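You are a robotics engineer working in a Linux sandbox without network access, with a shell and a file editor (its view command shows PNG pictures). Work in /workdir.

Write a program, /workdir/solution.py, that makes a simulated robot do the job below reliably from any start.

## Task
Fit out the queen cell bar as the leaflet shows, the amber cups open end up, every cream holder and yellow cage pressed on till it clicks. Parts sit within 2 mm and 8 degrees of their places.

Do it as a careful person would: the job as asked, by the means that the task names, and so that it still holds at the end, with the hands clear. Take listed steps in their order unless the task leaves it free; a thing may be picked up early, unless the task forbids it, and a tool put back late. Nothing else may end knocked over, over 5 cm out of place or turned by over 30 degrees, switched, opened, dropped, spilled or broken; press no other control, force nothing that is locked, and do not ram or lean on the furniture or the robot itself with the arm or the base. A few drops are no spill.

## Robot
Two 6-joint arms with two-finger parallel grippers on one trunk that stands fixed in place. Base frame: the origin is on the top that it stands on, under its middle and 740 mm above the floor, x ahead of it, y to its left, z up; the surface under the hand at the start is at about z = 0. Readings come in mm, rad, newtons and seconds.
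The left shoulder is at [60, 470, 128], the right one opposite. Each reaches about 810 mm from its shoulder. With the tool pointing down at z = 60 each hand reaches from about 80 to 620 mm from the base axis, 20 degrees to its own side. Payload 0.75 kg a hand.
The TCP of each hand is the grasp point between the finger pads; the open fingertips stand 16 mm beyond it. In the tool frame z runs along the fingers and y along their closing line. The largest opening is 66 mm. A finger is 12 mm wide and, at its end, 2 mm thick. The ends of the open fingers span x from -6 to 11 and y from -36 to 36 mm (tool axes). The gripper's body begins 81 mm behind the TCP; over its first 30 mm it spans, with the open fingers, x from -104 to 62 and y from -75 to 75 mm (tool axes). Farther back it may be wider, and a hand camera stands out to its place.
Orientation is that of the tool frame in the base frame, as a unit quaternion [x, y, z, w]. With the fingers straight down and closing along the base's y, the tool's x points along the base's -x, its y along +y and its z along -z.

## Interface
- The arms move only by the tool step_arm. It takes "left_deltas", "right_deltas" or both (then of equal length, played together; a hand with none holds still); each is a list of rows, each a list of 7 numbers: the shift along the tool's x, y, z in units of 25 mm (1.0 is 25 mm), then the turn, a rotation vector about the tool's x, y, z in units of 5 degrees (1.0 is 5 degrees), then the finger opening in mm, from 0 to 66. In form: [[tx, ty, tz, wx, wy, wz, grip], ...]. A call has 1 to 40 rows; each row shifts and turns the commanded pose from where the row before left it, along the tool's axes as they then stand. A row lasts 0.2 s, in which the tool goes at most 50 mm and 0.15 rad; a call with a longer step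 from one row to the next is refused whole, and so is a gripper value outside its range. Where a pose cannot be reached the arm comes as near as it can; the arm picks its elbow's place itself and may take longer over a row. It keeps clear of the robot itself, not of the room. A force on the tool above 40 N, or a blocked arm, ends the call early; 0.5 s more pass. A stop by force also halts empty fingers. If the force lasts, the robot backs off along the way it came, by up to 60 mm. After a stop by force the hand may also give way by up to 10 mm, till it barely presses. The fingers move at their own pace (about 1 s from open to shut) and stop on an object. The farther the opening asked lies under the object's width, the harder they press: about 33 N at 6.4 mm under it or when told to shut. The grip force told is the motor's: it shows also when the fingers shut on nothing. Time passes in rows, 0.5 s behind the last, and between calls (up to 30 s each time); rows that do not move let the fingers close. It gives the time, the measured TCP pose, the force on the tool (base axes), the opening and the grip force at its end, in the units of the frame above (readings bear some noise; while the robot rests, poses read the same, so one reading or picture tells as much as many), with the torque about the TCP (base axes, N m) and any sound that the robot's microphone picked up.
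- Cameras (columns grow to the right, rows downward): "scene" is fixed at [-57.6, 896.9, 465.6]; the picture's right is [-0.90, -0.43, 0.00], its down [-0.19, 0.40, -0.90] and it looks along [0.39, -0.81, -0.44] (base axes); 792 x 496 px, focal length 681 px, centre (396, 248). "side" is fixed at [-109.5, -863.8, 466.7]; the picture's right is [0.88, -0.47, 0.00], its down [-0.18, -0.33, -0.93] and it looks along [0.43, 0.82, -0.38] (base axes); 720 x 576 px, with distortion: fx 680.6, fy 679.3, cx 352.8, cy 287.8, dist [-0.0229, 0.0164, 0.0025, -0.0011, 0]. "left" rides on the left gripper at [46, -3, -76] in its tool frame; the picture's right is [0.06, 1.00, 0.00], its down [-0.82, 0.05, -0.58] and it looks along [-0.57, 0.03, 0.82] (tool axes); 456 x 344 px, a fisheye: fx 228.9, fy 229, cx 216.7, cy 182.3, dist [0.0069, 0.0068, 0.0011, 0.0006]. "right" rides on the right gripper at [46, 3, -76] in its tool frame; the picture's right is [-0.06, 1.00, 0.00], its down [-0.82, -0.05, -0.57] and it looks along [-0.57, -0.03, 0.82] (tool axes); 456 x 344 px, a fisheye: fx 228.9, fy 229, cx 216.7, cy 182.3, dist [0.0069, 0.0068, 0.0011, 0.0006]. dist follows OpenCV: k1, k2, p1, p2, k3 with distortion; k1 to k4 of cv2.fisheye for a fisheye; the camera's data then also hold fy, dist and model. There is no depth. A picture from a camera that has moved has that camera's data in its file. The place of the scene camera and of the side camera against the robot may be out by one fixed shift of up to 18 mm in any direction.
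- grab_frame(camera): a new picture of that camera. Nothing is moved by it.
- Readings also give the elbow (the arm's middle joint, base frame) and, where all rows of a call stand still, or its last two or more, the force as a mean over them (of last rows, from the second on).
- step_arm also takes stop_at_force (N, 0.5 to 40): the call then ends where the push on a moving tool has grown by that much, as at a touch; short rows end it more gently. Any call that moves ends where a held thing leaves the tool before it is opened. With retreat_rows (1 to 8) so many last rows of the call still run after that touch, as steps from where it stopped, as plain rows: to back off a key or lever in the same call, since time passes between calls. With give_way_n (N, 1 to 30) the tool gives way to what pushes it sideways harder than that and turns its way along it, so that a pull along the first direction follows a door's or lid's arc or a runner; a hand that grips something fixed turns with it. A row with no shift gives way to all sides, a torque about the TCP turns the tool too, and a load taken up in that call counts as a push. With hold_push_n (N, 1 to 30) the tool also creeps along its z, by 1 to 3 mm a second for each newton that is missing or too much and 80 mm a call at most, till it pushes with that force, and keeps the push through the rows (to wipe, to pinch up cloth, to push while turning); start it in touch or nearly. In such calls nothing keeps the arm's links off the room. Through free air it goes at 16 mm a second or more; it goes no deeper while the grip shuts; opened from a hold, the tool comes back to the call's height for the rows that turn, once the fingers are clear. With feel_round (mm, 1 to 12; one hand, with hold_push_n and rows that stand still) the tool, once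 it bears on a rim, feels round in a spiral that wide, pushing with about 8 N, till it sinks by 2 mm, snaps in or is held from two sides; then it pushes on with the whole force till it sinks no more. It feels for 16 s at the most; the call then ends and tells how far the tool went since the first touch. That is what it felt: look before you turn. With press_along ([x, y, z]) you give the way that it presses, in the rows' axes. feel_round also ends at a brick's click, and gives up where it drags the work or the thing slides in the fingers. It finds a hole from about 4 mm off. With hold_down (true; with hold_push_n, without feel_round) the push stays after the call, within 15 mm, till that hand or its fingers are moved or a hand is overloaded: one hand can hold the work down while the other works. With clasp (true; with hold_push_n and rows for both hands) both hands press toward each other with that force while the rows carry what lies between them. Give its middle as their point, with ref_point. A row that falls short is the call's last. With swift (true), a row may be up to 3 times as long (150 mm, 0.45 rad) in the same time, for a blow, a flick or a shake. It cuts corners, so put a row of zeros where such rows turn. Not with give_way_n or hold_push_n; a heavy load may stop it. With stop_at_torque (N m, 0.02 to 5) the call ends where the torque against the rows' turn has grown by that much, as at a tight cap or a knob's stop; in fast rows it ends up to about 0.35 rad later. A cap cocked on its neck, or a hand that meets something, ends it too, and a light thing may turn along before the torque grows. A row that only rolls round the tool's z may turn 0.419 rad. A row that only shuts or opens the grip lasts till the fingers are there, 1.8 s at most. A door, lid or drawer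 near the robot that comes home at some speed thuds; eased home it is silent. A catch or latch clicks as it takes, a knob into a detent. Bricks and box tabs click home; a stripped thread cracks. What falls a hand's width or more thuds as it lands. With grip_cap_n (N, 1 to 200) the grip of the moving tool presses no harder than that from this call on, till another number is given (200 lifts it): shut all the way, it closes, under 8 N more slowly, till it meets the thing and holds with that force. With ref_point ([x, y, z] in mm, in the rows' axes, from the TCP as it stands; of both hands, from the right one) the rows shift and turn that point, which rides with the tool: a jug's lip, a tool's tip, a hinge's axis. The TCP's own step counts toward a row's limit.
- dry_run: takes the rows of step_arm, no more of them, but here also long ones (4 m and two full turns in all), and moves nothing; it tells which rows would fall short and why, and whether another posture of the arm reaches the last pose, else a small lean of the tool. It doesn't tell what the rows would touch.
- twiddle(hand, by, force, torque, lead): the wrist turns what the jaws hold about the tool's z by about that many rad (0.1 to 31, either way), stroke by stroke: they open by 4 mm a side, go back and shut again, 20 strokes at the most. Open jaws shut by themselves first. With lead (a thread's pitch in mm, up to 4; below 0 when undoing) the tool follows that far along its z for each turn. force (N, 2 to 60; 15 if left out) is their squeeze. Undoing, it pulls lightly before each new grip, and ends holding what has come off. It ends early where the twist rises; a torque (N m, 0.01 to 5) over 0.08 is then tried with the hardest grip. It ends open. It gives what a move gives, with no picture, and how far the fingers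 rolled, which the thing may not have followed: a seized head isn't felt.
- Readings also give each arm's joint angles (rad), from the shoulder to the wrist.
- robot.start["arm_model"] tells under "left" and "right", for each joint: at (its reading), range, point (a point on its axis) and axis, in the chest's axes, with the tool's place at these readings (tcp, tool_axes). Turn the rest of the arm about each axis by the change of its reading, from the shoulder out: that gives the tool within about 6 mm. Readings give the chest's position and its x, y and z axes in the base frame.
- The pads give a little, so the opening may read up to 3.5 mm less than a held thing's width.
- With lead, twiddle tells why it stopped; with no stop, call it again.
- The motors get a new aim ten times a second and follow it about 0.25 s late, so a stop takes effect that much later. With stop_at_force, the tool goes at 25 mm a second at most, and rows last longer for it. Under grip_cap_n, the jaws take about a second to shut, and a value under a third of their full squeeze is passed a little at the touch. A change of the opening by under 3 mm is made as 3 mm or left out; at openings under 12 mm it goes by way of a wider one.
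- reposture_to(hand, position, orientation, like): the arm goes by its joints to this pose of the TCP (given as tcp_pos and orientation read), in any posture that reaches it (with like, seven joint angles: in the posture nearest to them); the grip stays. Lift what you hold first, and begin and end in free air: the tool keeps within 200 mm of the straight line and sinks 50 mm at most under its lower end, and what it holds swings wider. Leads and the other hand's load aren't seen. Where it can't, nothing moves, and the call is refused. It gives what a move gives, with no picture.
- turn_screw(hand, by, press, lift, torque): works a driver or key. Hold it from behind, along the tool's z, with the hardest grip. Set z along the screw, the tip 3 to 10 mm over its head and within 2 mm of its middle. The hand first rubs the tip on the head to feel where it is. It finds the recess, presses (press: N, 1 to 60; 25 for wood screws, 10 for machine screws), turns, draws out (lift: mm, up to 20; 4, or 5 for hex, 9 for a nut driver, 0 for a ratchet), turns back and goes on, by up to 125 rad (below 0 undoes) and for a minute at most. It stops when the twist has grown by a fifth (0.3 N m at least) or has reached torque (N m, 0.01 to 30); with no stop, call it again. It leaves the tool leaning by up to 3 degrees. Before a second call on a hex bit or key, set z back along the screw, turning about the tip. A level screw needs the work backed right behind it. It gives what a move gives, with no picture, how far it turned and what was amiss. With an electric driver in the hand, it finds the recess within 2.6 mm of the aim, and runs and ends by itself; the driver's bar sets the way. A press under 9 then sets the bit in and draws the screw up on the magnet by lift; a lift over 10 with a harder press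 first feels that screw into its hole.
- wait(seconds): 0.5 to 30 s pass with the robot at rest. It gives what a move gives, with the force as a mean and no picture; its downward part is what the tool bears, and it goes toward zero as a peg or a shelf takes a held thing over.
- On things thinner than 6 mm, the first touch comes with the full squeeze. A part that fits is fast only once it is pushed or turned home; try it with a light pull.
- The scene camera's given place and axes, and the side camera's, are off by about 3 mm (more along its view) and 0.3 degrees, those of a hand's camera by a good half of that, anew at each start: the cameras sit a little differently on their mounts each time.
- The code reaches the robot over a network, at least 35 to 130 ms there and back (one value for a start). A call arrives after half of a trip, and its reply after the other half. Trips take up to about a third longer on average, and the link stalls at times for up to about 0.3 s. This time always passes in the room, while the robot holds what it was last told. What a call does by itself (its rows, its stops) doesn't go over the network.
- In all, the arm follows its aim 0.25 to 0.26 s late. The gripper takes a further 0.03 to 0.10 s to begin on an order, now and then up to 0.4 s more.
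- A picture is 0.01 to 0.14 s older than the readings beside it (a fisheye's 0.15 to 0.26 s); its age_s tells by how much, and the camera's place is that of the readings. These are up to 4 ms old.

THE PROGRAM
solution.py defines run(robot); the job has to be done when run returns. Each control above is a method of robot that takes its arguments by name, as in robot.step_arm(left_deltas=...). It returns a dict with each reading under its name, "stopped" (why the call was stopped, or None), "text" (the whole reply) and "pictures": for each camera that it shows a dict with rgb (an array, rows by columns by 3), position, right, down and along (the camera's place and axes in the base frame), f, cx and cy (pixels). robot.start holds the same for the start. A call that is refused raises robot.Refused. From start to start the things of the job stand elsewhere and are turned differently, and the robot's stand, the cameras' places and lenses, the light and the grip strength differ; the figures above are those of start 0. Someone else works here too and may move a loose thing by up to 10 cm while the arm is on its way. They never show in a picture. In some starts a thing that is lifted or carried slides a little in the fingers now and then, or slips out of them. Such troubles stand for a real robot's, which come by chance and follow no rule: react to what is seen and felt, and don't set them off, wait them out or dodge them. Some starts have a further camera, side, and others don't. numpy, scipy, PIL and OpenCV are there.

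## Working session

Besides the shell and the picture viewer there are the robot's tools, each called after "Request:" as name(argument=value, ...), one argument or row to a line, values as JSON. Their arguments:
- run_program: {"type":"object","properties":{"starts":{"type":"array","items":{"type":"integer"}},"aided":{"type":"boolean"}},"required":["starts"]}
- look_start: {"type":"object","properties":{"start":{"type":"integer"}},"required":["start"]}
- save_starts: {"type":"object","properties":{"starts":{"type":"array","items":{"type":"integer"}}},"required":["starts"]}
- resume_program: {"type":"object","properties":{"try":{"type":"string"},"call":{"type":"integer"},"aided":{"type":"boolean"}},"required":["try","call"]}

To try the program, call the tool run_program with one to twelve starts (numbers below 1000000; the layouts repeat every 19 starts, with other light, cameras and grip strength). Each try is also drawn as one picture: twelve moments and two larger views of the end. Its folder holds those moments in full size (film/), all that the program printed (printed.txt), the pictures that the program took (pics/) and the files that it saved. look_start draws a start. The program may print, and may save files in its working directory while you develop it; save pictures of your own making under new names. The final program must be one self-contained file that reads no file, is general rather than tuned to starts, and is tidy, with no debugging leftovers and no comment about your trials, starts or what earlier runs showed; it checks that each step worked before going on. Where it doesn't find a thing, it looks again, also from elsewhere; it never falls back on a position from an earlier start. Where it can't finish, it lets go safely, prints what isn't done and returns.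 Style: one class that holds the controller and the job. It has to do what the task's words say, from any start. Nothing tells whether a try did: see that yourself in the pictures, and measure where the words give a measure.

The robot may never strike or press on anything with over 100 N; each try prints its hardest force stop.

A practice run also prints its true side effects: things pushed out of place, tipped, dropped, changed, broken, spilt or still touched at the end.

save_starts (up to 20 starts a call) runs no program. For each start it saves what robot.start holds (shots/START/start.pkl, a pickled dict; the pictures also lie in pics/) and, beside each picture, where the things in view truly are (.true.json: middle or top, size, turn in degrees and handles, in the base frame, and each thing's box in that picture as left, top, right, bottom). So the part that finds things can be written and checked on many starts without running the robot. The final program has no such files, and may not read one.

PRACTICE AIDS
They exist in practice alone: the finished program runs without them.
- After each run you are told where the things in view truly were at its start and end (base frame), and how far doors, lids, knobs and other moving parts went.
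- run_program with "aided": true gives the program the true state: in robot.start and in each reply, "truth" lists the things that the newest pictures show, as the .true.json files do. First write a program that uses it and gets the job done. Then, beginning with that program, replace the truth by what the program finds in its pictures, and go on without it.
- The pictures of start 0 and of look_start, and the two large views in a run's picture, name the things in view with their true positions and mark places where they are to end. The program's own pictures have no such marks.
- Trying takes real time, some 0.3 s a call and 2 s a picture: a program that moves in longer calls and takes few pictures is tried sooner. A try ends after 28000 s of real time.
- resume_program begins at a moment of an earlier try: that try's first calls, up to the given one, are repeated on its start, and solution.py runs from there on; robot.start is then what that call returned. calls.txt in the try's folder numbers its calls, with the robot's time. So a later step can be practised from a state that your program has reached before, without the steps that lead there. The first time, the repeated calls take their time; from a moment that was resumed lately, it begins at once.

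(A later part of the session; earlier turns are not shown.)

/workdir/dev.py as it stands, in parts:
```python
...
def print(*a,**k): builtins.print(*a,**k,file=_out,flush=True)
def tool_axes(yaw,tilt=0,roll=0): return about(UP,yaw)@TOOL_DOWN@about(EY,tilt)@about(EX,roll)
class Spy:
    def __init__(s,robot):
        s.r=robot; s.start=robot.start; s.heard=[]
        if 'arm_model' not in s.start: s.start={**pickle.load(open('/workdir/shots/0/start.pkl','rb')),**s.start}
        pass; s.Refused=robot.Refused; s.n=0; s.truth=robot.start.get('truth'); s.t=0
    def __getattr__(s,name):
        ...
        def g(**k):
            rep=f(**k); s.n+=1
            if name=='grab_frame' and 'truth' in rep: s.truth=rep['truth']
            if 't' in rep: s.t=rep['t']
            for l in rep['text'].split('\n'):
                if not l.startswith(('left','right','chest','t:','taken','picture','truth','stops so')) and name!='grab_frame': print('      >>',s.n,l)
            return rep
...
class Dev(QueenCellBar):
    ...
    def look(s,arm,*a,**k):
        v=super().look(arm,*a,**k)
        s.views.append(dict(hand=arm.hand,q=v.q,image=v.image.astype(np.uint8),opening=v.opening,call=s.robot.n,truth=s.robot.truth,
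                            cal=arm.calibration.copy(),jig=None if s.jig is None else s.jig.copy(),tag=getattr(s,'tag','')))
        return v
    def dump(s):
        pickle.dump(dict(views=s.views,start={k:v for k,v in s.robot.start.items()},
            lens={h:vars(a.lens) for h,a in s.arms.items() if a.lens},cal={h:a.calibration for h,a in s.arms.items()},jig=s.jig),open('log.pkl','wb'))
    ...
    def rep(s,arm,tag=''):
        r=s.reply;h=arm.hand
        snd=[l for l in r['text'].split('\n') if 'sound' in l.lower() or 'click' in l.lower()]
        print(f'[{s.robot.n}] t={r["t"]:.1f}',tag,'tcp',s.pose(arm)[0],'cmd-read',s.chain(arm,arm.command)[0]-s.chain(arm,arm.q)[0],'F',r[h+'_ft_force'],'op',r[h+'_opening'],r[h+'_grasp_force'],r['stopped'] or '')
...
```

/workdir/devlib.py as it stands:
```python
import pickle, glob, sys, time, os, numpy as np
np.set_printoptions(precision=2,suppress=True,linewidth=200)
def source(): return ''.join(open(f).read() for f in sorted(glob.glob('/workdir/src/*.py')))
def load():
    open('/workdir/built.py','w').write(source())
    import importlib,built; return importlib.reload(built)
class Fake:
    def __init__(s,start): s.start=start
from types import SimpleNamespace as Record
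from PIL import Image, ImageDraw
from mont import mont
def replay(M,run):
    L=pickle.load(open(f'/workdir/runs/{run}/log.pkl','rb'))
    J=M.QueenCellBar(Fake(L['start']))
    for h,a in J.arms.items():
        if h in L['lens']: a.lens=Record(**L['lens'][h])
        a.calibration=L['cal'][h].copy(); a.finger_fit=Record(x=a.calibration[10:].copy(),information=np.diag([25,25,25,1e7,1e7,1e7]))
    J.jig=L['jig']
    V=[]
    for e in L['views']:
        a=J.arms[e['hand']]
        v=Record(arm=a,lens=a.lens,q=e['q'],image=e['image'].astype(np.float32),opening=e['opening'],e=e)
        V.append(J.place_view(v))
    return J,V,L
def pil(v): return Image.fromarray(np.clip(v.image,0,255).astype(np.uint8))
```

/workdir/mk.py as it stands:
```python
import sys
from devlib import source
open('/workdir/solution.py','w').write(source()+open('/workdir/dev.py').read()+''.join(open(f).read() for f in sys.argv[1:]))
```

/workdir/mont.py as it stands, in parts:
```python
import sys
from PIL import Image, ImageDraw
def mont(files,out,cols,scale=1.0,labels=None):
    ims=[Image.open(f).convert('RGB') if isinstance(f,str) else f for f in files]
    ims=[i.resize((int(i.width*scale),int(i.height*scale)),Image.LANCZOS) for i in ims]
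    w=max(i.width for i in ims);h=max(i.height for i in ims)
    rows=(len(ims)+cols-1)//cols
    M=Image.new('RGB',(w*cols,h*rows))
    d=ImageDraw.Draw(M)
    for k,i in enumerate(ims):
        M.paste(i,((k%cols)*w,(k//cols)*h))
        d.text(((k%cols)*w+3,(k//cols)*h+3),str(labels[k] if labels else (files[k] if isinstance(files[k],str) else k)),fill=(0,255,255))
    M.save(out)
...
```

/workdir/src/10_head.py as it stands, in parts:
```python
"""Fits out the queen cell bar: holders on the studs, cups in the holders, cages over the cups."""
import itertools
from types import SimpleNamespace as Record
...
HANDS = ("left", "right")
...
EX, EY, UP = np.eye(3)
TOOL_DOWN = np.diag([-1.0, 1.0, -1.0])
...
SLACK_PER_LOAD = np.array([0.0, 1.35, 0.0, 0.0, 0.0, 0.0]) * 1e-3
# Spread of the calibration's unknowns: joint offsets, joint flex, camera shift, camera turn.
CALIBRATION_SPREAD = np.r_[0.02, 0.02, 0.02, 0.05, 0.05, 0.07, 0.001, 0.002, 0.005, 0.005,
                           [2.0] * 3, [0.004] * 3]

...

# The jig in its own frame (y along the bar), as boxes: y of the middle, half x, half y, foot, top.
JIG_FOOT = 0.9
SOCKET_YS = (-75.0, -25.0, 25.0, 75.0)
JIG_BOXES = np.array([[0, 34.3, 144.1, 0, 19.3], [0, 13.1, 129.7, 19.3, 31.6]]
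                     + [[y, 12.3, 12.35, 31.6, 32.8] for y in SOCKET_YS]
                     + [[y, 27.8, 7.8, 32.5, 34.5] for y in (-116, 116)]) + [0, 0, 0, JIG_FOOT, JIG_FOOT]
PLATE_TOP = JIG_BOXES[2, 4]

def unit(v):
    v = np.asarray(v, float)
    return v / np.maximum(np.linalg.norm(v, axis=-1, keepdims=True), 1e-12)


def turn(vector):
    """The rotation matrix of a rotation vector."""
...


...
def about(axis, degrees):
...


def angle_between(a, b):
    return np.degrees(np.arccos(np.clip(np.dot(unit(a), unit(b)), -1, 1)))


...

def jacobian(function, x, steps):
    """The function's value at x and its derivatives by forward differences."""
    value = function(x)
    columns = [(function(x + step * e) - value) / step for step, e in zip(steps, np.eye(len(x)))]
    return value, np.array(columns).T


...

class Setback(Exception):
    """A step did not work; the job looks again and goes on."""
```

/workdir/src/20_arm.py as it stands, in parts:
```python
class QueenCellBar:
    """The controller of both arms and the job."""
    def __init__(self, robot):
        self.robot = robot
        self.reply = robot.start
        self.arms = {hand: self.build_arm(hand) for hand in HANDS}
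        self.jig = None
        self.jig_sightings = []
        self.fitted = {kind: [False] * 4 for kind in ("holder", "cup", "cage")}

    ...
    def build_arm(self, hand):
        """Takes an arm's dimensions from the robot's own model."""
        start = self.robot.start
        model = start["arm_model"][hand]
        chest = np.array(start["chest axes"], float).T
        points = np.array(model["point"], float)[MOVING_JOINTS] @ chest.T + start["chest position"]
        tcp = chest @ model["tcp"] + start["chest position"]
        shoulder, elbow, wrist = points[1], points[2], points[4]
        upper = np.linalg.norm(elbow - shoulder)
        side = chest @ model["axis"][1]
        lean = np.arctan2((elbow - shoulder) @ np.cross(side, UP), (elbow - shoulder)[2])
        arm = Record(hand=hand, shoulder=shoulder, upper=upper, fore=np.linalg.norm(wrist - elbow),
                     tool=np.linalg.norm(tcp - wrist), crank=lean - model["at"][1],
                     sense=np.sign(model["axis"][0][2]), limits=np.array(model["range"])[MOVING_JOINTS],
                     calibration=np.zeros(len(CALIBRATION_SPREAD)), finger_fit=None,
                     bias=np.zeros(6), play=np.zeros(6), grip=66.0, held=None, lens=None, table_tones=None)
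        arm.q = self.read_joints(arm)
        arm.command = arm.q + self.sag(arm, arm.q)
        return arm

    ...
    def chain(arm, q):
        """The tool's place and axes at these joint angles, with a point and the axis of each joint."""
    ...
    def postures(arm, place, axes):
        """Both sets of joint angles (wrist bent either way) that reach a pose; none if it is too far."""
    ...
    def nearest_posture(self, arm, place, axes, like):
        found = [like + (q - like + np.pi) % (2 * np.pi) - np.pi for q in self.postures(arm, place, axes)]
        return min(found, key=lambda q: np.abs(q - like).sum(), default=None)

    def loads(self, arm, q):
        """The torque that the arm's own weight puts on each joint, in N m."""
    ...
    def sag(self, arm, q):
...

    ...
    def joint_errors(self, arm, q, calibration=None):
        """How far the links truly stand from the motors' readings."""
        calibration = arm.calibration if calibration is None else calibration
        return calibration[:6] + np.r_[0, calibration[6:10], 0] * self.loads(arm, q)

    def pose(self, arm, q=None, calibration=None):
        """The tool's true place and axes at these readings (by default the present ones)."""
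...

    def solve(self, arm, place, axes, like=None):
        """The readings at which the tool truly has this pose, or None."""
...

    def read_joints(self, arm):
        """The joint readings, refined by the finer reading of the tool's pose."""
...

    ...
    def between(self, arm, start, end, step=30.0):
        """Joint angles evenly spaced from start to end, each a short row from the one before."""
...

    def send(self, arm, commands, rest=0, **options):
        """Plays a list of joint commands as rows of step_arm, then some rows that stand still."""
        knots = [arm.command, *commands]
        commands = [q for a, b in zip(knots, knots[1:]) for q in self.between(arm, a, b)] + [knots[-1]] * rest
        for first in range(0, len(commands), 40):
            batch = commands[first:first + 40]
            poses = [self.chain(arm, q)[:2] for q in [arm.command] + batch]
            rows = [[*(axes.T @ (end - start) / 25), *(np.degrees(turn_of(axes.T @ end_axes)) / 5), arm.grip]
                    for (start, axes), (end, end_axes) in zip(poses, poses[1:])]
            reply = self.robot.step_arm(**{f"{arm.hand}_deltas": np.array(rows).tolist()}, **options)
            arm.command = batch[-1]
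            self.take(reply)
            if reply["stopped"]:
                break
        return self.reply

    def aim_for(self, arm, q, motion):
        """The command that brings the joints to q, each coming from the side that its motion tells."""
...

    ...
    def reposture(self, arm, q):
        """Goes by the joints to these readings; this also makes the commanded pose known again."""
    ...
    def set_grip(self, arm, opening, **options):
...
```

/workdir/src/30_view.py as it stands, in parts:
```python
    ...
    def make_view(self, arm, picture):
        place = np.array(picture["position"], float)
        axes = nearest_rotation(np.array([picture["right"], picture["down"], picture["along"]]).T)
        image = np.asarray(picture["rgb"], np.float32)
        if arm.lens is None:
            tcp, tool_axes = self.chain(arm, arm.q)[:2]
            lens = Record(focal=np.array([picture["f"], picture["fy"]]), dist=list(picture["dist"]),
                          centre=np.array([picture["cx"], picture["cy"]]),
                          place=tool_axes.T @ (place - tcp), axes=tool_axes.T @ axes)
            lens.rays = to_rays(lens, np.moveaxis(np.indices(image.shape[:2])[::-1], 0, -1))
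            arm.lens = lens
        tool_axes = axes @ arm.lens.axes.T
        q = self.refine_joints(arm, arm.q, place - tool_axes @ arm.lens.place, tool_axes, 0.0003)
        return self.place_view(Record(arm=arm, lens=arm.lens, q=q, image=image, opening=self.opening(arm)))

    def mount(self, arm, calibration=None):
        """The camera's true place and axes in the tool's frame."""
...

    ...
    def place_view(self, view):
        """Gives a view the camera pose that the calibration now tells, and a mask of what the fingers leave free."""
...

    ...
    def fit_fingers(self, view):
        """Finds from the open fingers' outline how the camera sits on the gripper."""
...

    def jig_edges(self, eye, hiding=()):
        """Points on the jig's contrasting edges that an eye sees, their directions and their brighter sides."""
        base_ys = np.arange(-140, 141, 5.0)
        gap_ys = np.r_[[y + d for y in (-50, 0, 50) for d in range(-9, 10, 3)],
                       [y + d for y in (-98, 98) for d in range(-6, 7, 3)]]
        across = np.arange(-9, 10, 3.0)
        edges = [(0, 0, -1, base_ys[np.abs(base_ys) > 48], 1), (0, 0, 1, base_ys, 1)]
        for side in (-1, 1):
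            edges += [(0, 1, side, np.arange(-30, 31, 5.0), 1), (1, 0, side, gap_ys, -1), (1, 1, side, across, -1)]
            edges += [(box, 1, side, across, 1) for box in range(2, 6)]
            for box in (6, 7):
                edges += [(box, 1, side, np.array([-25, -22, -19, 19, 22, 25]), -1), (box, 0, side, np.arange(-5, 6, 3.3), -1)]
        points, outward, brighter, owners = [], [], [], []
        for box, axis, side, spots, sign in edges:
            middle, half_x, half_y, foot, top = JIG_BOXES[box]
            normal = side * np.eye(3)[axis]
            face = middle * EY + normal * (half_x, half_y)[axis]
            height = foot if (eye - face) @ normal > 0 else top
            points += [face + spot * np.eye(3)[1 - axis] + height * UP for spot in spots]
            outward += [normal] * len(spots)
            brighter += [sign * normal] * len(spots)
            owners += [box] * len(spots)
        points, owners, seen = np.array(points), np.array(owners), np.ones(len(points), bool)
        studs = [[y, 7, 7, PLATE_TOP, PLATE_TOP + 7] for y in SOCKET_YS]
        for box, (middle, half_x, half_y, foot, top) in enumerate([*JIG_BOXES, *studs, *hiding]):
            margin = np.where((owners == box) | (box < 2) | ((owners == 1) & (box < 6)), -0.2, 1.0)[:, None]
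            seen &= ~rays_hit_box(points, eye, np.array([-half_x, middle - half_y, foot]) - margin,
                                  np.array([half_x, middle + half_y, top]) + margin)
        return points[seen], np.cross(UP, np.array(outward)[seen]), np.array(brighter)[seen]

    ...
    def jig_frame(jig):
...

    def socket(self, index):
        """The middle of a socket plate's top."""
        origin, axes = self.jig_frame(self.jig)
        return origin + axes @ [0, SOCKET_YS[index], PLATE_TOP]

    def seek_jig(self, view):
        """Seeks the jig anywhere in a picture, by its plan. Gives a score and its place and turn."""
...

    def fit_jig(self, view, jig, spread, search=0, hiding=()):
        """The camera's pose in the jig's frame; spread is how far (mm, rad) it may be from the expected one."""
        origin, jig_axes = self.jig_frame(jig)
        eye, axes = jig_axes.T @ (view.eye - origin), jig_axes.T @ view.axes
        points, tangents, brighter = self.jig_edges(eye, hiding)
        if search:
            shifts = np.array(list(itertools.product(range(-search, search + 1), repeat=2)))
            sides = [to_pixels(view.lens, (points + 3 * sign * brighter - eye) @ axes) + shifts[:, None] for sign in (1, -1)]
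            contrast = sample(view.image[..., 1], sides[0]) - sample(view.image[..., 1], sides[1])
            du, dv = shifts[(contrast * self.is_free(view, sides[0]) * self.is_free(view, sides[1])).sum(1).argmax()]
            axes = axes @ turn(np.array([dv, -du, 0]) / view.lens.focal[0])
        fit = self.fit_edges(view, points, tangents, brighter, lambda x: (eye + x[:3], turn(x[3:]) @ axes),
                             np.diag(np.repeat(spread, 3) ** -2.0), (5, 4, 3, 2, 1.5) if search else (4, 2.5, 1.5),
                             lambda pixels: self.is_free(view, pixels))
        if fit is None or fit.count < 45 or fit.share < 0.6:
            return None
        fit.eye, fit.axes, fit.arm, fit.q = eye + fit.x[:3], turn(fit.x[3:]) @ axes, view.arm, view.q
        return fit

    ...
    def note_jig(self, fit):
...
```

View /workdir/v/a.png

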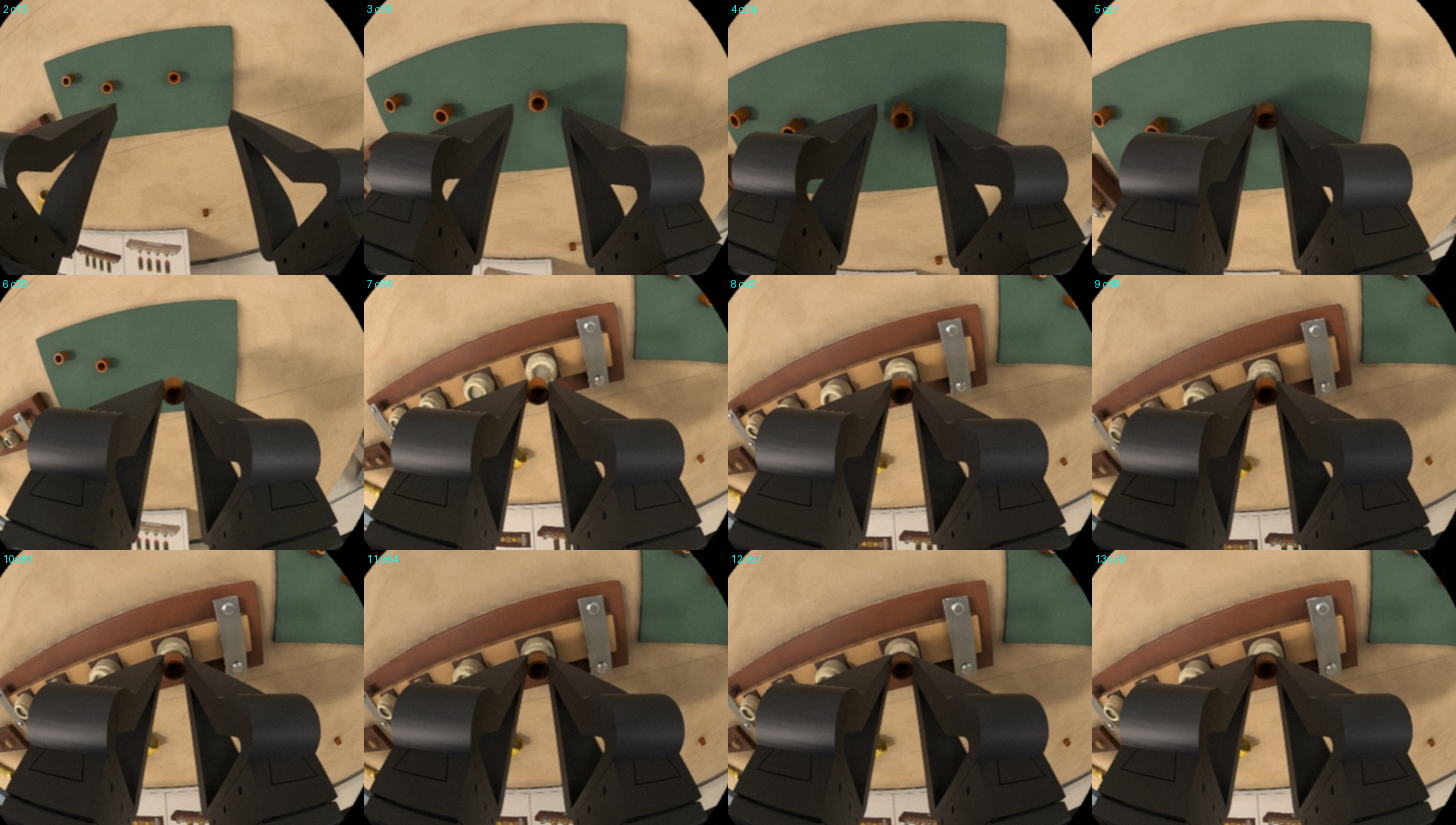

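```bash
cd /workdir && python3 - <<'E'
from devlib import *
M=load()
st=pickle.load(open('shots/0/start.pkl','rb'))
J=M.QueenCellBar(Fake(st)); a=J.arms['left']
print({k:v for k,v in vars(a).items() if k in('shoulder','upper','fore','tool','crank','sense','limits')})
import json
print(json.load(open('shots/0/pics/000_scene.true.json')))
E
grep -i -h "stop" runs/01*/out.txt | cut -c1-260 | sort | uniq | head -20
```

```text
{'shoulder': array([ 60.1, 470.1, 127.9]), 'upper': np.float64(305.9036776503349), 'fore': np.float64(300.00599994000123), 'tool': np.float64(199.7384790169386), 'crank': np.float64(0.19601342588567652), 'sense': np.float64(-1.0), 'limits': array([[-3.05,  3.05],
       [-1.82,  1.22],
       [ 0.03,  3.11],
       [-3.05,  3.05],
       [-1.83,  2.2 ],
       [-3.05,  3.05]])}
{'time_s': 0.0, 'things': [{'name': 'amber cell cup', 'centre': [529.0, 314.0, 7.0], 'size': [12.0, 12.0, 13.0], 'yaw': -157.0, 'tilt': 0, 'foot_top_z': [0.0, 13.0], 'box': [174, 287, 185, 300]}, {'name': 'amber cell cup', 'centre': [280.0, 326.0, 12.0], 'size': [12.0, 12.0, 13.0], 'yaw': -144.0, 'tilt': 0, 'foot_top_z': [5.0, 18.0], 'box': [336, 334, 347, 349]}, {'name': 'amber cell cup', 'centre': [267.0, 255.0, 12.0], 'size': [12.0, 12.0, 13.0], 'yaw': -161.0, 'tilt': 0, 'foot_top_z': [5.0, 18.0], 'box': [374, 308, 384, 322]}, {'name': 'amber cell cup', 'centre': [240.0, 212.0, 12.0], 'size': [12.0, 12.0, 13.0], 'yaw': -100.0, 'tilt': 0, 'foot_top_z': [5.0, 18.0], 'box': [408, 297, 418, 310]}, {'name': 'cream cup holder', 'centre': [359.0, 495.0, 8.0], 'size': [22.0, 22.0, 16.0], 'yaw': -147.0, 'tilt': 0, 'foot_top_z': [0.0, 16.0], 'box': [177, 401, 201, 426]}, {'name': 'yellow roller cage', 'centre': [276.0, -359.0, 12.0], 'size': [23.0, 23.0, 68.0], 'yaw': 105.0, 'tilt': 90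, 'foot_top_z': [0.0, 23.0]}, {'name': 'cream cup holder', 'centre': [275.0, 463.0, 8.0], 'size': [22.0, 22.0, 16.0], 'yaw': -74.0, 'tilt': 0, 'foot_top_z': [0.0, 16.0], 'box': [266, 405, 289, 431]}, {'name': 'yellow roller cage', 'centre': [422.0, -8.0, 12.0], 'size': [23.0, 23.0, 68.0], 'yaw': -56.0, 'tilt': 90, 'foot_top_z': [0.0, 23.0], 'box': [357, 201, 376, 230]}, {'name': 'cream cup holder', 'centre': [325.0, 227.0, 13.0], 'size': [22.0, 22.0, 16.0], 'yaw': 38.0, 'tilt': 0, 'foot_top_z': [5.0, 21.0], 'box': [340, 285, 357, 303]}, {'name': 'yellow roller cage', 'centre': [443.0, -408.0, 12.0], 'size': [23.0, 23.0, 68.0], 'yaw': 53.0, 'tilt': 90, 'foot_top_z': [0.0, 23.0], 'box': [429, 137, 462, 153]}, {'name': 'cream cup holder', 'centre': [414.0, -68.0, 8.0], 'size': [22.0, 22.0, 16.0], 'yaw': 120.0, 'tilt': 0, 'foot_top_z': [0.0, 16.0], 'box': [381, 199, 393, 212]}, {'name': 'yellow roller cage', 'centre': [374.0, -464.0, 12.0], 'size': [23.0, 23.0, 68.0], 'yaw': -100.0, 'tilt': 90, 'foot_top_z': [0.0, 23.0], 'box': [473, 133, 497, 150]}, {'name': 'green parts board', 'centre': [283.0, 281.0, 3.0], 'size': [220.0, 120.0, 5.0], 'yaw': -100.0, 'tilt': 0, 'foot_top_z': [0.0, 5.0], 'box': [257, 278, 447, 395]}, {'name': 'leaflet', 'centre': [641.0, 43.0, 133.0], 'size': [420.0, 193.0, 265.0], 'yaw': -99.0, 'tilt': 0, 'foot_top_z': [0.0, 265.0], 'box': [73, 31, 358, 273]}, {'name': 'peg board', 'centre': [360.0, -300.0, 11.0], 'size': [200.0, 50.0, 22.0], 'yaw': -90.0, 'tilt': 0, 'foot_top_z': [0.0, 22.0], 'box': [433, 149, 493, 190]}]}
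      >> 29 stopped in row 5 (right hand): the force on the tool passed its limit at 50 N (the readings are from after the stop); the commanded pose is now the measured one
      >> 29 stops so far: 1, the hardest at 50 N
      >> 30 stops so far: 1, the hardest at 50 N
      >> 31 stops so far: 1, the hardest at 50 N
      >> 32 stops so far: 1, the hardest at 50 N
      >> 33 stops so far: 1, the hardest at 50 N
      >> 34 stops so far: 1, the hardest at 50 N
      >> 35 stops so far: 1, the hardest at 50 N
      >> 36 stops so far: 1, the hardest at 50 N
      >> 37 stops so far: 1, the hardest at 50 N
      >> 38 stops so far: 1, the hardest at 50 N
      >> 39 stops so far: 1, the hardest at 50 N
      >> 40 stops so far: 1, the hardest at 50 N
      >> 42 stops so far: 1, the hardest at 50 N
      >> 43 stops so far: 1, the hardest at 50 N
      >> 45 stops so far: 1, the hardest at 50 N
      >> 46 stops so far: 1, the hardest at 50 N
      >> 48 stops so far: 1, the hardest at 50 N
      >> 49 stops so far: 1, the hardest at 50 N
      >> 51 stops so far: 1, the hardest at 50 N
```

View /workdir/shots/0/pics/000_side.png

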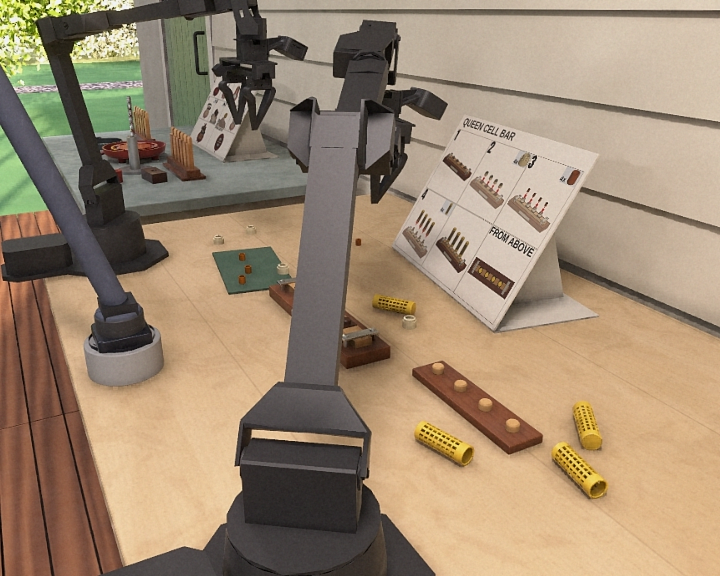

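```bash
cd /workdir && python3 - <<'E'
import re
h=open('src/10_head.py').read()
h=h.replace('''# The jig in its own frame''','''# The hand's hull (tool frame, mm). A finger's sections: z, least x, greatest x, thickness, margin.
FINGER_SECTIONS = ((17, -5, 11, 3, 0), (7, -7, 12, 7, 1), (-5, -11, 14, 11, 2), (-18, -15, 16, 16, 3),
                   (-32, -19, 18, 21, 4), (-48, -23, 23, 27, 6), (-64, -25, 25, 32, 8))
BODY_HULL = np.array([[x, y, z, 10] for x in np.linspace(-104, 62, 9) for y in np.linspace(-75, 75, 8)
                      for z in (-81, -111, -150) if z == -81 or x in (-104, 62) or abs(y) == 75])
PAD_MIDDLE, TIP_Z, TIP_HALF_WIDTH = 2.5, 17.0, 8.0
PITCH_RANGE = (-55.0, 35.0)
APPROACH = 30.0

# The jig in its own frame''')
h=h.replace('''def angle_between(a, b):''','''def tool_axes(heading, pitch):
    """The tool pointing down, its camera away from the heading; a pitch below 0 points it toward the heading."""
    return about(UP, heading) @ TOOL_DOWN @ about(EY, pitch)


def bearing(vector):
    return np.degrees(np.arctan2(vector[1], vector[0]))


def wrap(degrees):
    return (degrees + 180) % 360 - 180


def angle_between(a, b):''')
h=h.replace('''class Setback(''','''def box(middle, axes, half):
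    return np.r_[middle, np.ravel(axes), half]


def distances(points, boxes):
    """From each point to the nearest of the boxes."""
    local = np.matmul(points - boxes[:, None, :3], boxes[:, 3:12].reshape(-1, 3, 3))
    beyond = np.abs(local) - boxes[:, None, 12:]
    return (np.linalg.norm(np.maximum(beyond, 0), axis=-1) + np.minimum(beyond.max(-1), 0)).min(0)


@functools.lru_cache(None)
def hand_hull(opening):
    """Spheres (x, y, z, radius) that cover the fingers and the gripper's body."""
    fingers = [[x, side * (opening / 2 + y), z, margin] for z, low, high, thickness, margin in FINGER_SECTIONS
               for x in np.linspace(low, high, 3) for y in (0, thickness) for side in (-1, 1)]
    return np.r_[fingers, BODY_HULL]


class Setback(''')
h=h.replace('import itertools','import functools\nimport itertools')
open('src/10_head.py','w').write(h)
v=open('src/30_view.py').read()
v=v.replace('tool_axes','hand_axes')
v=v.replace("for box in (6, 7):\n                edges += [(box, 1, side, np.array([-25, -22, -19, 19, 22, 25]), -1), (box, 0, side, np.arange(-5, 6, 3.3), -1)]","for clamp in (6, 7):\n                edges += [(clamp, 1, side, np.array([-25, -22, -19, 19, 22, 25]), -1),\n                          (clamp, 0, side, np.arange(-5, 6, 3.3), -1)]")
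v=v.replace("[(box, 1, side, across, 1) for box in range(2, 6)]","[(plate, 1, side, across, 1) for plate in range(2, 6)]")
v=v.replace("for box, axis, side, spots, sign in edges","for block, axis, side, spots, sign in edges").replace("JIG_BOXES[box]","JIG_BOXES[block]").replace("owners += [box]","owners += [block]")
v=v.replace("for box, (middle","for block, (middle").replace("(owners == box) | (box < 2) | ((owners == 1) & (box < 6))","(owners == block) | (block < 2) | ((owners == 1) & (block < 6))")
open('src/30_view.py','w').write(v)
a=open('src/20_arm.py').read()
a=a.replace('''            if reply["stopped"]:
                break
        return self.reply
''','''            if reply["stopped"]:
                arm.command, arm.bias = arm.q + self.sag(arm, arm.q), np.zeros(6)
                raise Setback(f"the {arm.hand} arm stopped: {reply['stopped']}")
        return self.reply
''')
open('src/20_arm.py','w').write(a)
E
cat > src/40_plan.py <<'E'

    # ------------------------------------------------------------------ keeping clear

    def obstacles(self, leave_out=None):
        """Boxes round all that stands on the table, but for one part."""
        boxes = [box([0, 0, 0], np.eye(3), [55, 55, 55]), box([-10, 0, 200], np.eye(3), [50, 42, 200])]
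        boxes += [box(arm.shoulder * [1, 1, 0], np.eye(3), [100, 100, 15]) for arm in self.arms.values()]
        boxes += [box(arm.shoulder * [1, 1, 0], np.eye(3), [62, 62, 165]) for arm in self.arms.values()]
        boxes += [each for fixture in self.fixtures.values() for each in fixture.boxes]
        if self.jig is not None:
            origin, axes = self.jig_frame(self.jig)
            boxes += [box(origin + axes @ [0, y, top / 2], axes, [half_x, half_y, top / 2])
                      for y, half_x, half_y, _, top in self.jig_blocks(leave_out)]
        for part in self.parts:
            if part is not leave_out:
                shape = SHAPES[part.kind]
                half = np.array([shape.radius, shape.radius, shape.half]) + part.doubt
                boxes.append(box(part.centre, frame_of(part.axis), half))
        return np.array(boxes)

    def jig_blocks(self, leave_out=None):
        """The jig's boxes, with those round its clamp screws and round what stands on each socket."""
        blocks = [*JIG_BOXES, *([y, 28, 8, 0, PLATE_TOP + 7] for y in JIG_BOXES[6:, 0])]
        for index, y in enumerate(SOCKET_YS):
            if leave_out is not index:
                blocks += self.stack_blocks(index) or [[y, 7, 7, PLATE_TOP, PLATE_TOP + 7]]
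        return blocks

    def stack_blocks(self, index):
        return [[SOCKET_YS[index], shape.radius, shape.radius, PLATE_TOP, PLATE_TOP + shape.seat + shape.half]
                for kind, shape in SHAPES.items() if self.fitted[kind][index]]

    def clearance(self, arm, q, boxes, opening, load=None):
        """The least distance of the arm, its hand and its load from the table, the boxes and its own links."""
        place, axes, joints, _ = self.chain(arm, q + self.joint_errors(arm, q))
        hull = hand_hull(opening)
        if load:
            shape = SHAPES[load.kind]
            rims = load.centre + rim_points(load.axis, shape.radius, shape.half)
            hull = np.r_[hull, np.c_[rims, np.ones(len(rims))]]
        hand = place + hull[:, :3] @ axes.T
        shoulder, elbow, wrist = joints[1], joints[2], joints[4]
        points = np.r_[hand, np.linspace(elbow, wrist, 9), np.linspace(wrist, place - 150 * axes[:, 2], 3)]
        radii = np.r_[hull[:, 3], np.full(12, 45.0)]
        room = np.minimum(points[:, 2], distances(points, boxes)) - radii
        links = np.array([box((a + b) / 2, frame_of(b - a), [20, 20, np.linalg.norm(b - a) / 2 - 30])
                          for a, b in ((shoulder, elbow), (elbow, wrist))])
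        return min(room.min(), distances(hand, links).min() + 5)

    def strain(self, arm, q):
        """A cost for joints near their limits, a straight wrist or elbow, and a rolled forearm."""
        margin = min((q - arm.limits[:, 0]).min(), (arm.limits[:, 1] - q).min())
        wrist, elbow = abs(q[4]), q[2] - arm.crank
        if margin < 0.06 or wrist < 0.25 or elbow < 0.2:
            return np.inf
        return 12 * (max(0.25 - margin, 0) + max(0.5 - wrist, 0) + max(0.5 - elbow, 0)) + 0.6 * abs(q[3])

    def stances(self, arm, place, axes, boxes, opening, rise=APPROACH, least=0.5):
        """The postures, with their costs, in which the arm can go down to a pose from just above it."""
        found = []
        for like in self.postures(arm, place, axes):
            q, above = self.solve(arm, place, axes, like), self.solve(arm, place + rise * UP, axes, like)
            if above is None or np.abs(above - q).max() > 0.7:
                continue
            cost = max(self.strain(arm, q), self.strain(arm, above))
            if cost < np.inf:
                rooms = [self.clearance(arm, each, boxes, opening) for each in ([q, above] if rise else [q])]
                if min(rooms) >= least:
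                    cost += max(4 - rooms[0], 0) * 0.5 + max(15 - rooms[-1], 0) * 0.1 + 0.15 * np.abs(q - arm.q).sum()
                    found.append(Record(cost=cost, arm=arm, q=q, above=above, place=place, axes=axes))
        return found

    def route(self, arm, goal):
        """The corners of a clear way through the joints' space to these readings, as low as may be."""
        boxes, start = self.obstacles(), arm.q
        opening = round(max(arm.grip, self.opening(arm)))
        ends = [self.clearance(arm, q, boxes, opening, arm.held) for q in (start, goal)]
        need = min(12.0, min(ends) - 2)
        detours = [(lift, fold) for lift in (0, 0.06, 0.13, 0.22, 0.35, 0.5, 0.8) for fold in (0, 0.4, 0.8, 1.3)]
        for lift, fold in sorted(detours, key=lambda detour: 2 * detour[0] + detour[1]):
            raised, folded = lift * np.array([0, -1, 0, 0, 0, 0]), fold * np.array([0, -0.6, 1, 0, -0.4, 0])
            corners = [np.clip(q + raised + folded, *(arm.limits + [0.05, -0.05]).T) for q in (start, goal)] + [goal]
            path = (q for a, b in zip([start] + corners, corners) for q in self.between(arm, a, b, step=14.0))
            if all(self.clearance(arm, q, boxes, opening, arm.held) >= need for q in path):
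                return corners if lift or fold else [goal]
        raise Setback("no clear way was found")

    def travel(self, arm, goal):
        """Takes the arm through free air to these readings, the other arm being out of the way."""
        other = self.arms[HANDS[1 - HANDS.index(arm.hand)]]
        if not other.parked and goal is not arm.home:
            self.park(other)
        arm.parked = False
        corners = self.route(arm, goal)
        self.send(arm, [self.aim_for(arm, q, q - before) for before, q in zip([arm.q] + corners, corners) for _ in range(2)])
        if np.linalg.norm(self.pose(arm)[0] - self.pose(arm, goal)[0]) > 25:
            self.reposture(arm, arm.q)
            raise Setback("the arm fell short of its goal")

    def park(self, arm):
        self.travel(arm, arm.home)
        arm.parked = True

    def vantage(self, arms, target, distance, pitches, headings, lean=10.0, worth=None):
        """The easiest posture from which a camera sees a point above its fingers, lean degrees off the tool's axis."""
        boxes, found = self.obstacles(), []
        for arm, pitch, heading in itertools.product(arms, pitches, headings):
            axes = tool_axes(heading, pitch)
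            sight = about(EY, -lean) @ UP
            place = target - axes @ (self.mount(arm)[0] + sight * distance)
            extra = (worth(axes @ sight) if worth else 0.02 * abs(pitch)) + (1.0 if arm.parked else 0)
            for stance in self.stances(arm, place, axes, boxes, round(arm.grip), rise=0, least=12):
                stance.cost += extra
                found.append(stance)
        return min(found, key=lambda stance: stance.cost, default=None)
E
python3 - <<'E'
h=open('/workdir/src/10_head.py').read()
h=h.replace('''

def unit(v):''','''
# The parts. Sizes in mm; seat is the height of a fitted part's middle over the socket plate.
SHAPES = {
    "holder": Record(radius=11.0, half=8.0, seat=8.0),
    "cup": Record(radius=6.0, half=6.5, seat=17.8),
    "cage": Record(radius=11.5, half=34.0, seat=45.3),
}


def unit(v):''')
h=h.replace('''def jacobian(''','''def frame_of(axis):
    """Some right-handed axes whose third is this direction."""
    x, y, z = axis / np.linalg.norm(axis)
    sign = 1.0 if z >= 0 else -1.0
    k = -1 / (sign + z)
    return np.array([[1 + sign * x * x * k, x * y * k, x], [sign * x * y * k, sign + y * y * k, y], [-sign * x, -y, z]])


def rim_points(axis, radius, half):
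    """Points round both ends and the middle of a cylinder."""
    angles = np.linspace(0, 2 * np.pi, 8, endpoint=False)
    return np.array([[radius * np.cos(a), radius * np.sin(a), h] for a in angles for h in (-half, 0, half)]) @ frame_of(axis).T


def jacobian(''')
open('/workdir/src/10_head.py','w').write(h)
a=open('/workdir/src/20_arm.py').read()
a=a.replace('''        self.fitted = {kind: [False] * 4 for kind in ("holder", "cup", "cage")}''','''        self.fixtures = {}
        self.parts = []
        self.fitted = {kind: [False] * len(SOCKET_YS) for kind in SHAPES}''')
a=a.replace('''held=None, lens=None, table_tones=None)
        arm.q = self.read_joints(arm)
''','''held=None, lens=None, table_tones=None, parked=False)
        arm.q = self.read_joints(arm)
        arm.home = min(self.postures(arm, shoulder * [1, 0.9, 0] + [200, 0, 280], TOOL_DOWN), key=lambda q: abs(q[3]))
''')
a=a.replace('''        found = [like + (q - like + np.pi) % (2 * np.pi) - np.pi for q in self.postures(arm, place, axes)]
''','''        found = [like + (q - like + np.pi) % (2 * np.pi) - np.pi for q in self.postures(arm, place, axes)]
''')
open('/workdir/src/20_arm.py','w').write(a)
E
python3 - <<'E'
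import json,glob,pickle
# all true things per layout, for development only
A={}
for s in range(19):
    T={}
    for f in glob.glob(f'/workdir/shots/{s}/pics/*.true.json'):
        for t in json.load(open(f))['things']: T[(t['name'],tuple(t['centre']))]=t
    A[s]=list(T.values())
pickle.dump(A,open('/workdir/truth.pkl','wb'))
E
cd /workdir; python3 - <<'E'
from devlib import *
M=load()
for s in range(19):
    st=pickle.load(open(f'shots/{s}/start.pkl','rb'))
    J=M.QueenCellBar(Fake(st))
    print(s,[ (J.pose(a)[0].round(), a.q.round(1)) for a in J.arms.values()], list(st['pictures']))
a=J.arms['left']; print(a.home)
t=time.time(); B=J.obstacles()
for i in range(100): c=J.clearance(a,a.home,B,66)
print(c,(time.time()-t)*10,'ms')
t=time.time(); v=J.stances(a,np.array([300,200,0.]),M.tool_axes(0,0),B,30);print(time.time()-t)
E
```

```text
0 [(array([297., 295., 280.]), array([ 0.6, -0.2,  1.6,  0. ,  1.7,  0.6])), (array([349., -41., 222.]), array([1. , 0.7, 0.5, 0. , 1.9, 1. ]))] ['scene', 'right', 'left', 'side']
1 [(array([334., 404., 269.]), array([ 0.2, -0.2,  1.7, -0. ,  1.7,  0.2])), (array([ 395., -470.,  203.]), array([-0. , -0.1,  1.7, -0. ,  1.5, -0. ]))] ['scene', 'right', 'left', 'side']
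2 [(array([341.,  91., 222.]), array([ 0.9,  0.4,  1. , -0. ,  1.8,  0.9])), (array([ 315., -158.,  223.]), array([0.9, 0.2, 1.4, 0. , 1.6, 0.9]))] ['scene', 'right', 'left', 'side']
3 [(array([398., 259., 223.]), array([ 0.6,  0.1,  1.4, -0. ,  1.6,  0.6])), (array([ 335., -107.,  222.]), array([0.9, 0.4, 1.1, 0. , 1.7, 0.9]))] ['scene', 'right', 'left', 'side']
4 [(array([404., 300., 224.]), array([0.5, 0.1, 1.5, 0. , 1.6, 0.5])), (array([340., -91., 222.]), array([0.9, 0.4, 1. , 0. , 1.7, 0.9]))] ['scene', 'right', 'left', 'side']
5 [(array([326., 135., 262.]), array([ 0.9,  0.3,  1.1, -0. ,  1.8,  0.9])), (array([ 324., -137.,  243.]), array([ 0.9,  0.2,  1.2, -0. ,  1.7,  0.9]))] ['scene', 'right', 'left', 'side']
6 [(array([313., 164., 278.]), array([0.9, 0.2, 1.2, 0. , 1.8, 0.9])), (array([ 319., -149.,  223.]), array([0.9, 0.2, 1.3, 0. , 1.6, 0.9]))] ['scene', 'right', 'left', 'side']
7 [(array([340.,  95., 222.]), array([0.9, 0.4, 1. , 0. , 1.7, 0.9])), (array([ 360., -210.,  223.]), array([0.7, 0.1, 1.4, 0. , 1.6, 0.7]))] ['scene', 'right', 'left', 'side']
8 [(array([315., 160., 223.]), array([0.9, 0.2, 1.4, 0. , 1.6, 0.9])), (array([ 325., -136.,  223.]), array([0.9, 0.2, 1.3, 0. , 1.7, 0.9]))] ['scene', 'right', 'left', 'side']
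9 [(array([367., 362., 251.]), array([ 0.3, -0.1,  1.6, -0. ,  1.7,  0.3])), (array([347., -56., 221.]), array([1. , 0.6, 0.7, 0. , 1.9, 1. ]))] ['scene', 'right', 'left', 'side']
10 [(array([373., 355., 289.]), array([ 0.4, -0.1,  1.4, -0. ,  1.8,  0.4])), (array([287.,   5., 221.]), array([1.1, 0.8, 0.2, 0. , 2.1, 1.1]))] ['scene', 'right', 'left', 'side']
11 [(array([411., 312., 223.]), array([0.4, 0.1, 1.5, 0. , 1.6, 0.4])), (array([340., -90., 222.]), array([ 0.9,  0.4,  1. , -0. ,  1.7,  0.9]))] ['scene', 'right', 'left', 'side']
12 [(array([318., 273., 304.]), array([ 0.7, -0.1,  1.4, -0. ,  1.8,  0.6])), (array([348., -48., 221.]), array([1. , 0.7, 0.6, 0. , 1.9, 1. ]))] ['scene', 'right', 'left', 'side']
13 [(array([316., 160., 253.]), array([0.9, 0.2, 1.3, 0. , 1.7, 0.9])), (array([ 330., -121.,  223.]), array([0.9, 0.3, 1.2, 0. , 1.7, 0.9]))] ['scene', 'right', 'left', 'side']
14 [(array([345.,  71., 222.]), array([ 1. ,  0.5,  0.8, -0. ,  1.8,  0.9])), (array([ 261., -122.,  280.]), array([1. , 0.2, 1.2, 0. , 1.8, 1. ]))] ['scene', 'right', 'left', 'side']
15 [(array([328., 130., 244.]), array([0.9, 0.3, 1.1, 0. , 1.7, 0.9])), (array([271., -98., 269.]), array([ 1.1,  0.3,  1.1, -0. ,  1.8,  1. ]))] ['scene', 'right', 'left', 'side']
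16 [(array([356., 218., 223.]), array([ 0.7,  0.1,  1.4, -0. ,  1.6,  0.7])), (array([350., -36., 221.]), array([1. , 0.8, 0.4, 0. , 2. , 1. ]))] ['scene', 'right', 'left', 'side']
17 [(array([318., 272., 251.]), array([ 0.7, -0.1,  1.6, -0. ,  1.6,  0.6])), (array([349., -45., 224.]), array([ 1. ,  0.7,  0.6, -0. ,  1.9,  1. ]))] ['scene', 'right', 'left', 'side']
18 [(array([361., 210., 223.]), array([ 0.7,  0.1,  1.4, -0. ,  1.6,  0.7])), (array([ 334., -113.,  259.]), array([0.9, 0.4, 1. , 0. , 1.8, 0.9]))] ['scene', 'right', 'left', 'side']
[ 0.23 -0.49  1.86 -0.    1.77  0.23]
19.600692339540053 0.5827903747558594 ms
0.0026082992553710938
```

```bash
cd /workdir && python3 - <<'E'
h=open('src/10_head.py').read()
h=h.replace('''# Spread of the calibration's unknowns: joint offsets, joint flex, camera shift, camera turn.
CALIBRATION_SPREAD = np.r_[0.02, 0.02, 0.02, 0.05, 0.05, 0.07, 0.001, 0.002, 0.005, 0.005,
                           [2.0] * 3, [0.004] * 3]''','''LINK_FLEX = np.array([0.0, 0.5, 2.5, 4.0, 4.0, 0.0]) * 1e-3
# Spread of the calibration's unknowns: joint offsets, flex of the links, camera shift, camera turn.
CALIBRATION_SPREAD = np.r_[0.02, 0.02, 0.02, 0.05, 0.05, 0.07, 0.0007, 0.0012, 0.003, 0.003,
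                           [2.0] * 3, [0.004] * 3]''')
open('src/10_head.py','w').write(h)
a=open('src/20_arm.py').read()
a=a.replace("np.r_[0, calibration[6:10], 0] * self.loads(arm, q)","(LINK_FLEX + np.r_[0, calibration[6:10], 0]) * self.loads(arm, q)")
a=a.replace("self.fitted = {kind: [False] * len(SOCKET_YS) for kind in SHAPES}","self.sockets = [Record(y=y, stack=[]) for y in SOCKET_YS]")
open('src/20_arm.py','w').write(a)
p=open('src/40_plan.py').read()
p=p.replace('''        for index, y in enumerate(SOCKET_YS):
            if leave_out is not index:
                blocks += self.stack_blocks(index) or [[y, 7, 7, PLATE_TOP, PLATE_TOP + 7]]
        return blocks

    def stack_blocks(self, index):
        return [[SOCKET_YS[index], shape.radius, shape.radius, PLATE_TOP, PLATE_TOP + shape.seat + shape.half]
                for kind, shape in SHAPES.items() if self.fitted[kind][index]]
''','''        return blocks + [block for socket in self.sockets if socket is not leave_out for block in self.stack_blocks(socket)]

    @staticmethod
    def stack_blocks(socket):
        shapes = [SHAPES[kind] for kind in socket.stack]
        return [[socket.y, 7, 7, PLATE_TOP, PLATE_TOP + 7]] + [
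            [socket.y, shape.radius, shape.radius, PLATE_TOP, PLATE_TOP + shape.seat + shape.half] for shape in shapes]
''').replace("but for one part.","but for one part or socket.")
open('src/40_plan.py','w').write(p)
v=open('src/30_view.py').read()
v=v.replace("def jig_edges(self, eye, hiding=()):","def jig_edges(self, eye):")
v=v.replace('''        studs = [[y, 7, 7, PLATE_TOP, PLATE_TOP + 7] for y in SOCKET_YS]
''','''        stacks = [block for socket in self.sockets for block in self.stack_blocks(socket)]
''').replace("[*JIG_BOXES, *studs, *hiding]","[*JIG_BOXES, *stacks]")
v=v.replace("search=0, hiding=()):","search=0):").replace("self.jig_edges(eye, hiding)","self.jig_edges(eye)")
v=v.replace('''    def socket(self, index):
        """The middle of a socket plate's top."""
        origin, axes = self.jig_frame(self.jig)
        return origin + axes @ [0, SOCKET_YS[index], PLATE_TOP]
''','''    def seat(self, socket, kind=None):
        """The middle of a part of this kind when it sits on a socket; without a kind, that of the plate."""
        origin, axes = self.jig_frame(self.jig)
        return origin + axes @ [0, socket.y, PLATE_TOP + (SHAPES[kind].seat if kind else 0)]
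''')
open('src/30_view.py','w').write(v)
d=open('dev.py').read()
d=d.replace("def tool_axes(yaw,tilt=0,roll=0): return about(UP,yaw)@TOOL_DOWN@about(EY,tilt)@about(EX,roll)\n","")
d=d.replace("if name=='grab_frame' and 'truth' in rep: s.truth=rep['truth']","if name=='grab_frame' and 'truth' in rep: s.truth=rep['truth']; s.all.update({t['name']:t for t in s.truth})")
d=d.replace("s.heard=[]","s.heard=[]; s.all={t['name']:t for t in robot.start.get('truth',[])}")
open('dev.py','w').write(d)
E
cat > src/60_survey.py <<'E'

    # ------------------------------------------------------------------ getting to know the table

    def get_ready(self):
        """Learns how each camera sits on its gripper and takes both arms out of the way."""
        for arm in self.arms.values():
            self.reposture(arm, arm.q)
            self.set_grip(arm, 66)
            arm.finger_fit = self.fit_fingers(self.look(arm))
            if arm.finger_fit:
                arm.calibration[10:] = arm.finger_fit.x
            self.park(arm)

    def overview(self, shift=0.0):
        """Pictures of the whole table from above the height of all that stands on it."""
        views = []
        for arm in self.arms.values():
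            self.set_grip(arm, 66)
            for x, y, heading, pitch in OVERVIEW_STOPS:
                side = np.sign(arm.shoulder[1])
                place, axes = np.array([x + shift, side * (y + shift), 300.0]), tool_axes(side * heading, pitch)
                stances = self.stances(arm, place, axes, self.obstacles(), 66, rise=0, least=5)
                if stances:
                    self.travel(arm, min(stances, key=lambda stance: stance.cost).q)
                    views.append(self.look(arm))
        return views

    def sight_jig(self, view, spread=(4, 0.02), search=8):
        """Fits the jig in a picture and lets the calibration learn from it."""
        fit = self.fit_jig(view, self.jig, spread, search)
        if fit:
            self.note_jig(fit)
            self.place_view(view)
        return fit

    def calibrate_arm(self, arm):
        """Looks at the jig from many sides, so that the arm's errors show."""
        side, count = np.sign(arm.shoulder[1]), 0
        for heading, pitch, y, distance in CALIBRATION_STOPS:
            origin, axes = self.jig_frame(self.jig)
            target = origin + axes @ [0, side * y, PLATE_TOP]
            turns = side * (heading + np.array([0, -20, 20]))
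            choices = (self.vantage([arm], target, distance + more, [pitch], turns, lean=14,
                                    worth=lambda sight, turned: 0.1 * abs(turned - turns[0])) for more in (0, 50))
            stance = next(filter(None, choices), None)
            if stance:
                self.travel(arm, stance.q)
                view = self.look(arm)
                count += bool(self.sight_jig(view, (15, 0.1), 24) if count < 3 else self.sight_jig(view))
        return count >= 4
E
python3 - <<'E'
h=open('/workdir/src/10_head.py').read()
h=h.replace('''
# The parts.''','''
# Where the left hand looks from; the right one mirrors it.
# Over the table: x, y, heading, pitch. At the jig: heading, pitch, y along the bar, distance.
OVERVIEW_STOPS = ((260, 420, 0, 0), (330, 580, 30, -10), (480, 370, 0, -15), (410, 150, 0, -15), (280, 90, 0, -10),
                  (150, 210, 0, 5))
CALIBRATION_STOPS = ((0, -15, 0, 230), (-30, 0, 20, 180), (0, -5, 40, 150), (20, -30, 0, 150), (-10, -50, 0, 150),
                     (-60, -45, 0, 170), (-90, 10, 30, 180), (-130, 0, 40, 180), (-170, 25, 40, 170), (-50, 20, 60, 150),
                     (40, 10, 60, 150))

# The parts.''')
open('/workdir/src/10_head.py','w').write(h)
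p=open('/workdir/src/40_plan.py').read()
p=p.replace("worth(axes @ sight) if","worth(axes @ sight, heading) if")
open('/workdir/src/40_plan.py','w').write(p)
E
cat > x2.py <<'E'
KN={'cream cup holder':'holder','amber cell cup':'cup','yellow roller cage':'cage'}
def true_fixtures(d):
    for n,t in d.robot.all.items():
        c=np.array(t['centre'],float); R=about(UP,t['yaw']); s=np.array(t['size'])/2
        if n=='leaflet':
            R=about(UP,t['yaw']+90); foot=c*[1,1,0]-R[:,0]*96.5; L=R@about(EY,34)
            d.fixtures[n]=Record(boxes=[box(foot+L@[50,0,160],L,[62,222,170])])
        elif 'board' in n: d.fixtures[n]=Record(boxes=[box(c,R,s+[3,3,1])])
def experiment(d):
    d.get_ready(); d.tag='over'; T={}
    true_fixtures(d)
    views=d.overview()
    for e in d.views:
        for t in e['truth']:
            if t['name'] in KN: T[tuple(t['centre'])]=t
    true_fixtures(d)
    d.parts=[Record(kind=KN[t['name']],centre=np.array(t['centre'],float),axis=UP if t['tilt']<45 else about(UP,t['yaw'])@EX,doubt=15.) for t in T.values()]
    seeks=[d.seek_jig(v) for v in views]; print([(round(float(s),2),j) for s,j in seeks if s>.25])
    d.jig=max(seeks,key=lambda s:s[0])[1]
    for arm in list(d.arms.values())[::-1]:
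        d.tag='cal'; n=len(d.jig_sightings); ok=d.calibrate_arm(arm)
        print(arm.hand,ok,np.degrees(arm.calibration[:6]),arm.calibration[6:10]*1e3,arm.calibration[10:13],np.degrees(arm.calibration[13:]),np.array([f.misfit for f in d.jig_sightings[n:]]).round(),d.jig)
    for p in sorted(d.parts,key=lambda p:p.centre[1]):
        d.tag=p.kind; H=np.arange(-180,180,30.)
        try:
            s=d.vantage(d.arms.values(),p.centre,145,[0,-15,15,-30],H)
            if s is None: print('no vantage',p); continue
            d.travel(s.arm,s.q); v=d.look(s.arm); first=unit(p.centre-v.eye)
            s=d.vantage([s.arm],p.centre,125,[-15,-30,-45,25],H,lean=14,worth=lambda sight,h:0.3*abs(angle_between(sight,first)-45))
            if s is None: print('no vantage2',p); continue
            d.travel(s.arm,s.q); v=d.look(s.arm)
        except Setback as e: print(e,p)
    for arm in d.arms.values(): d.park(arm)
    print('calls',d.robot.n,'t',d.robot.t)
E
python3 mk.py x2.py
```

```text
(no output)
```

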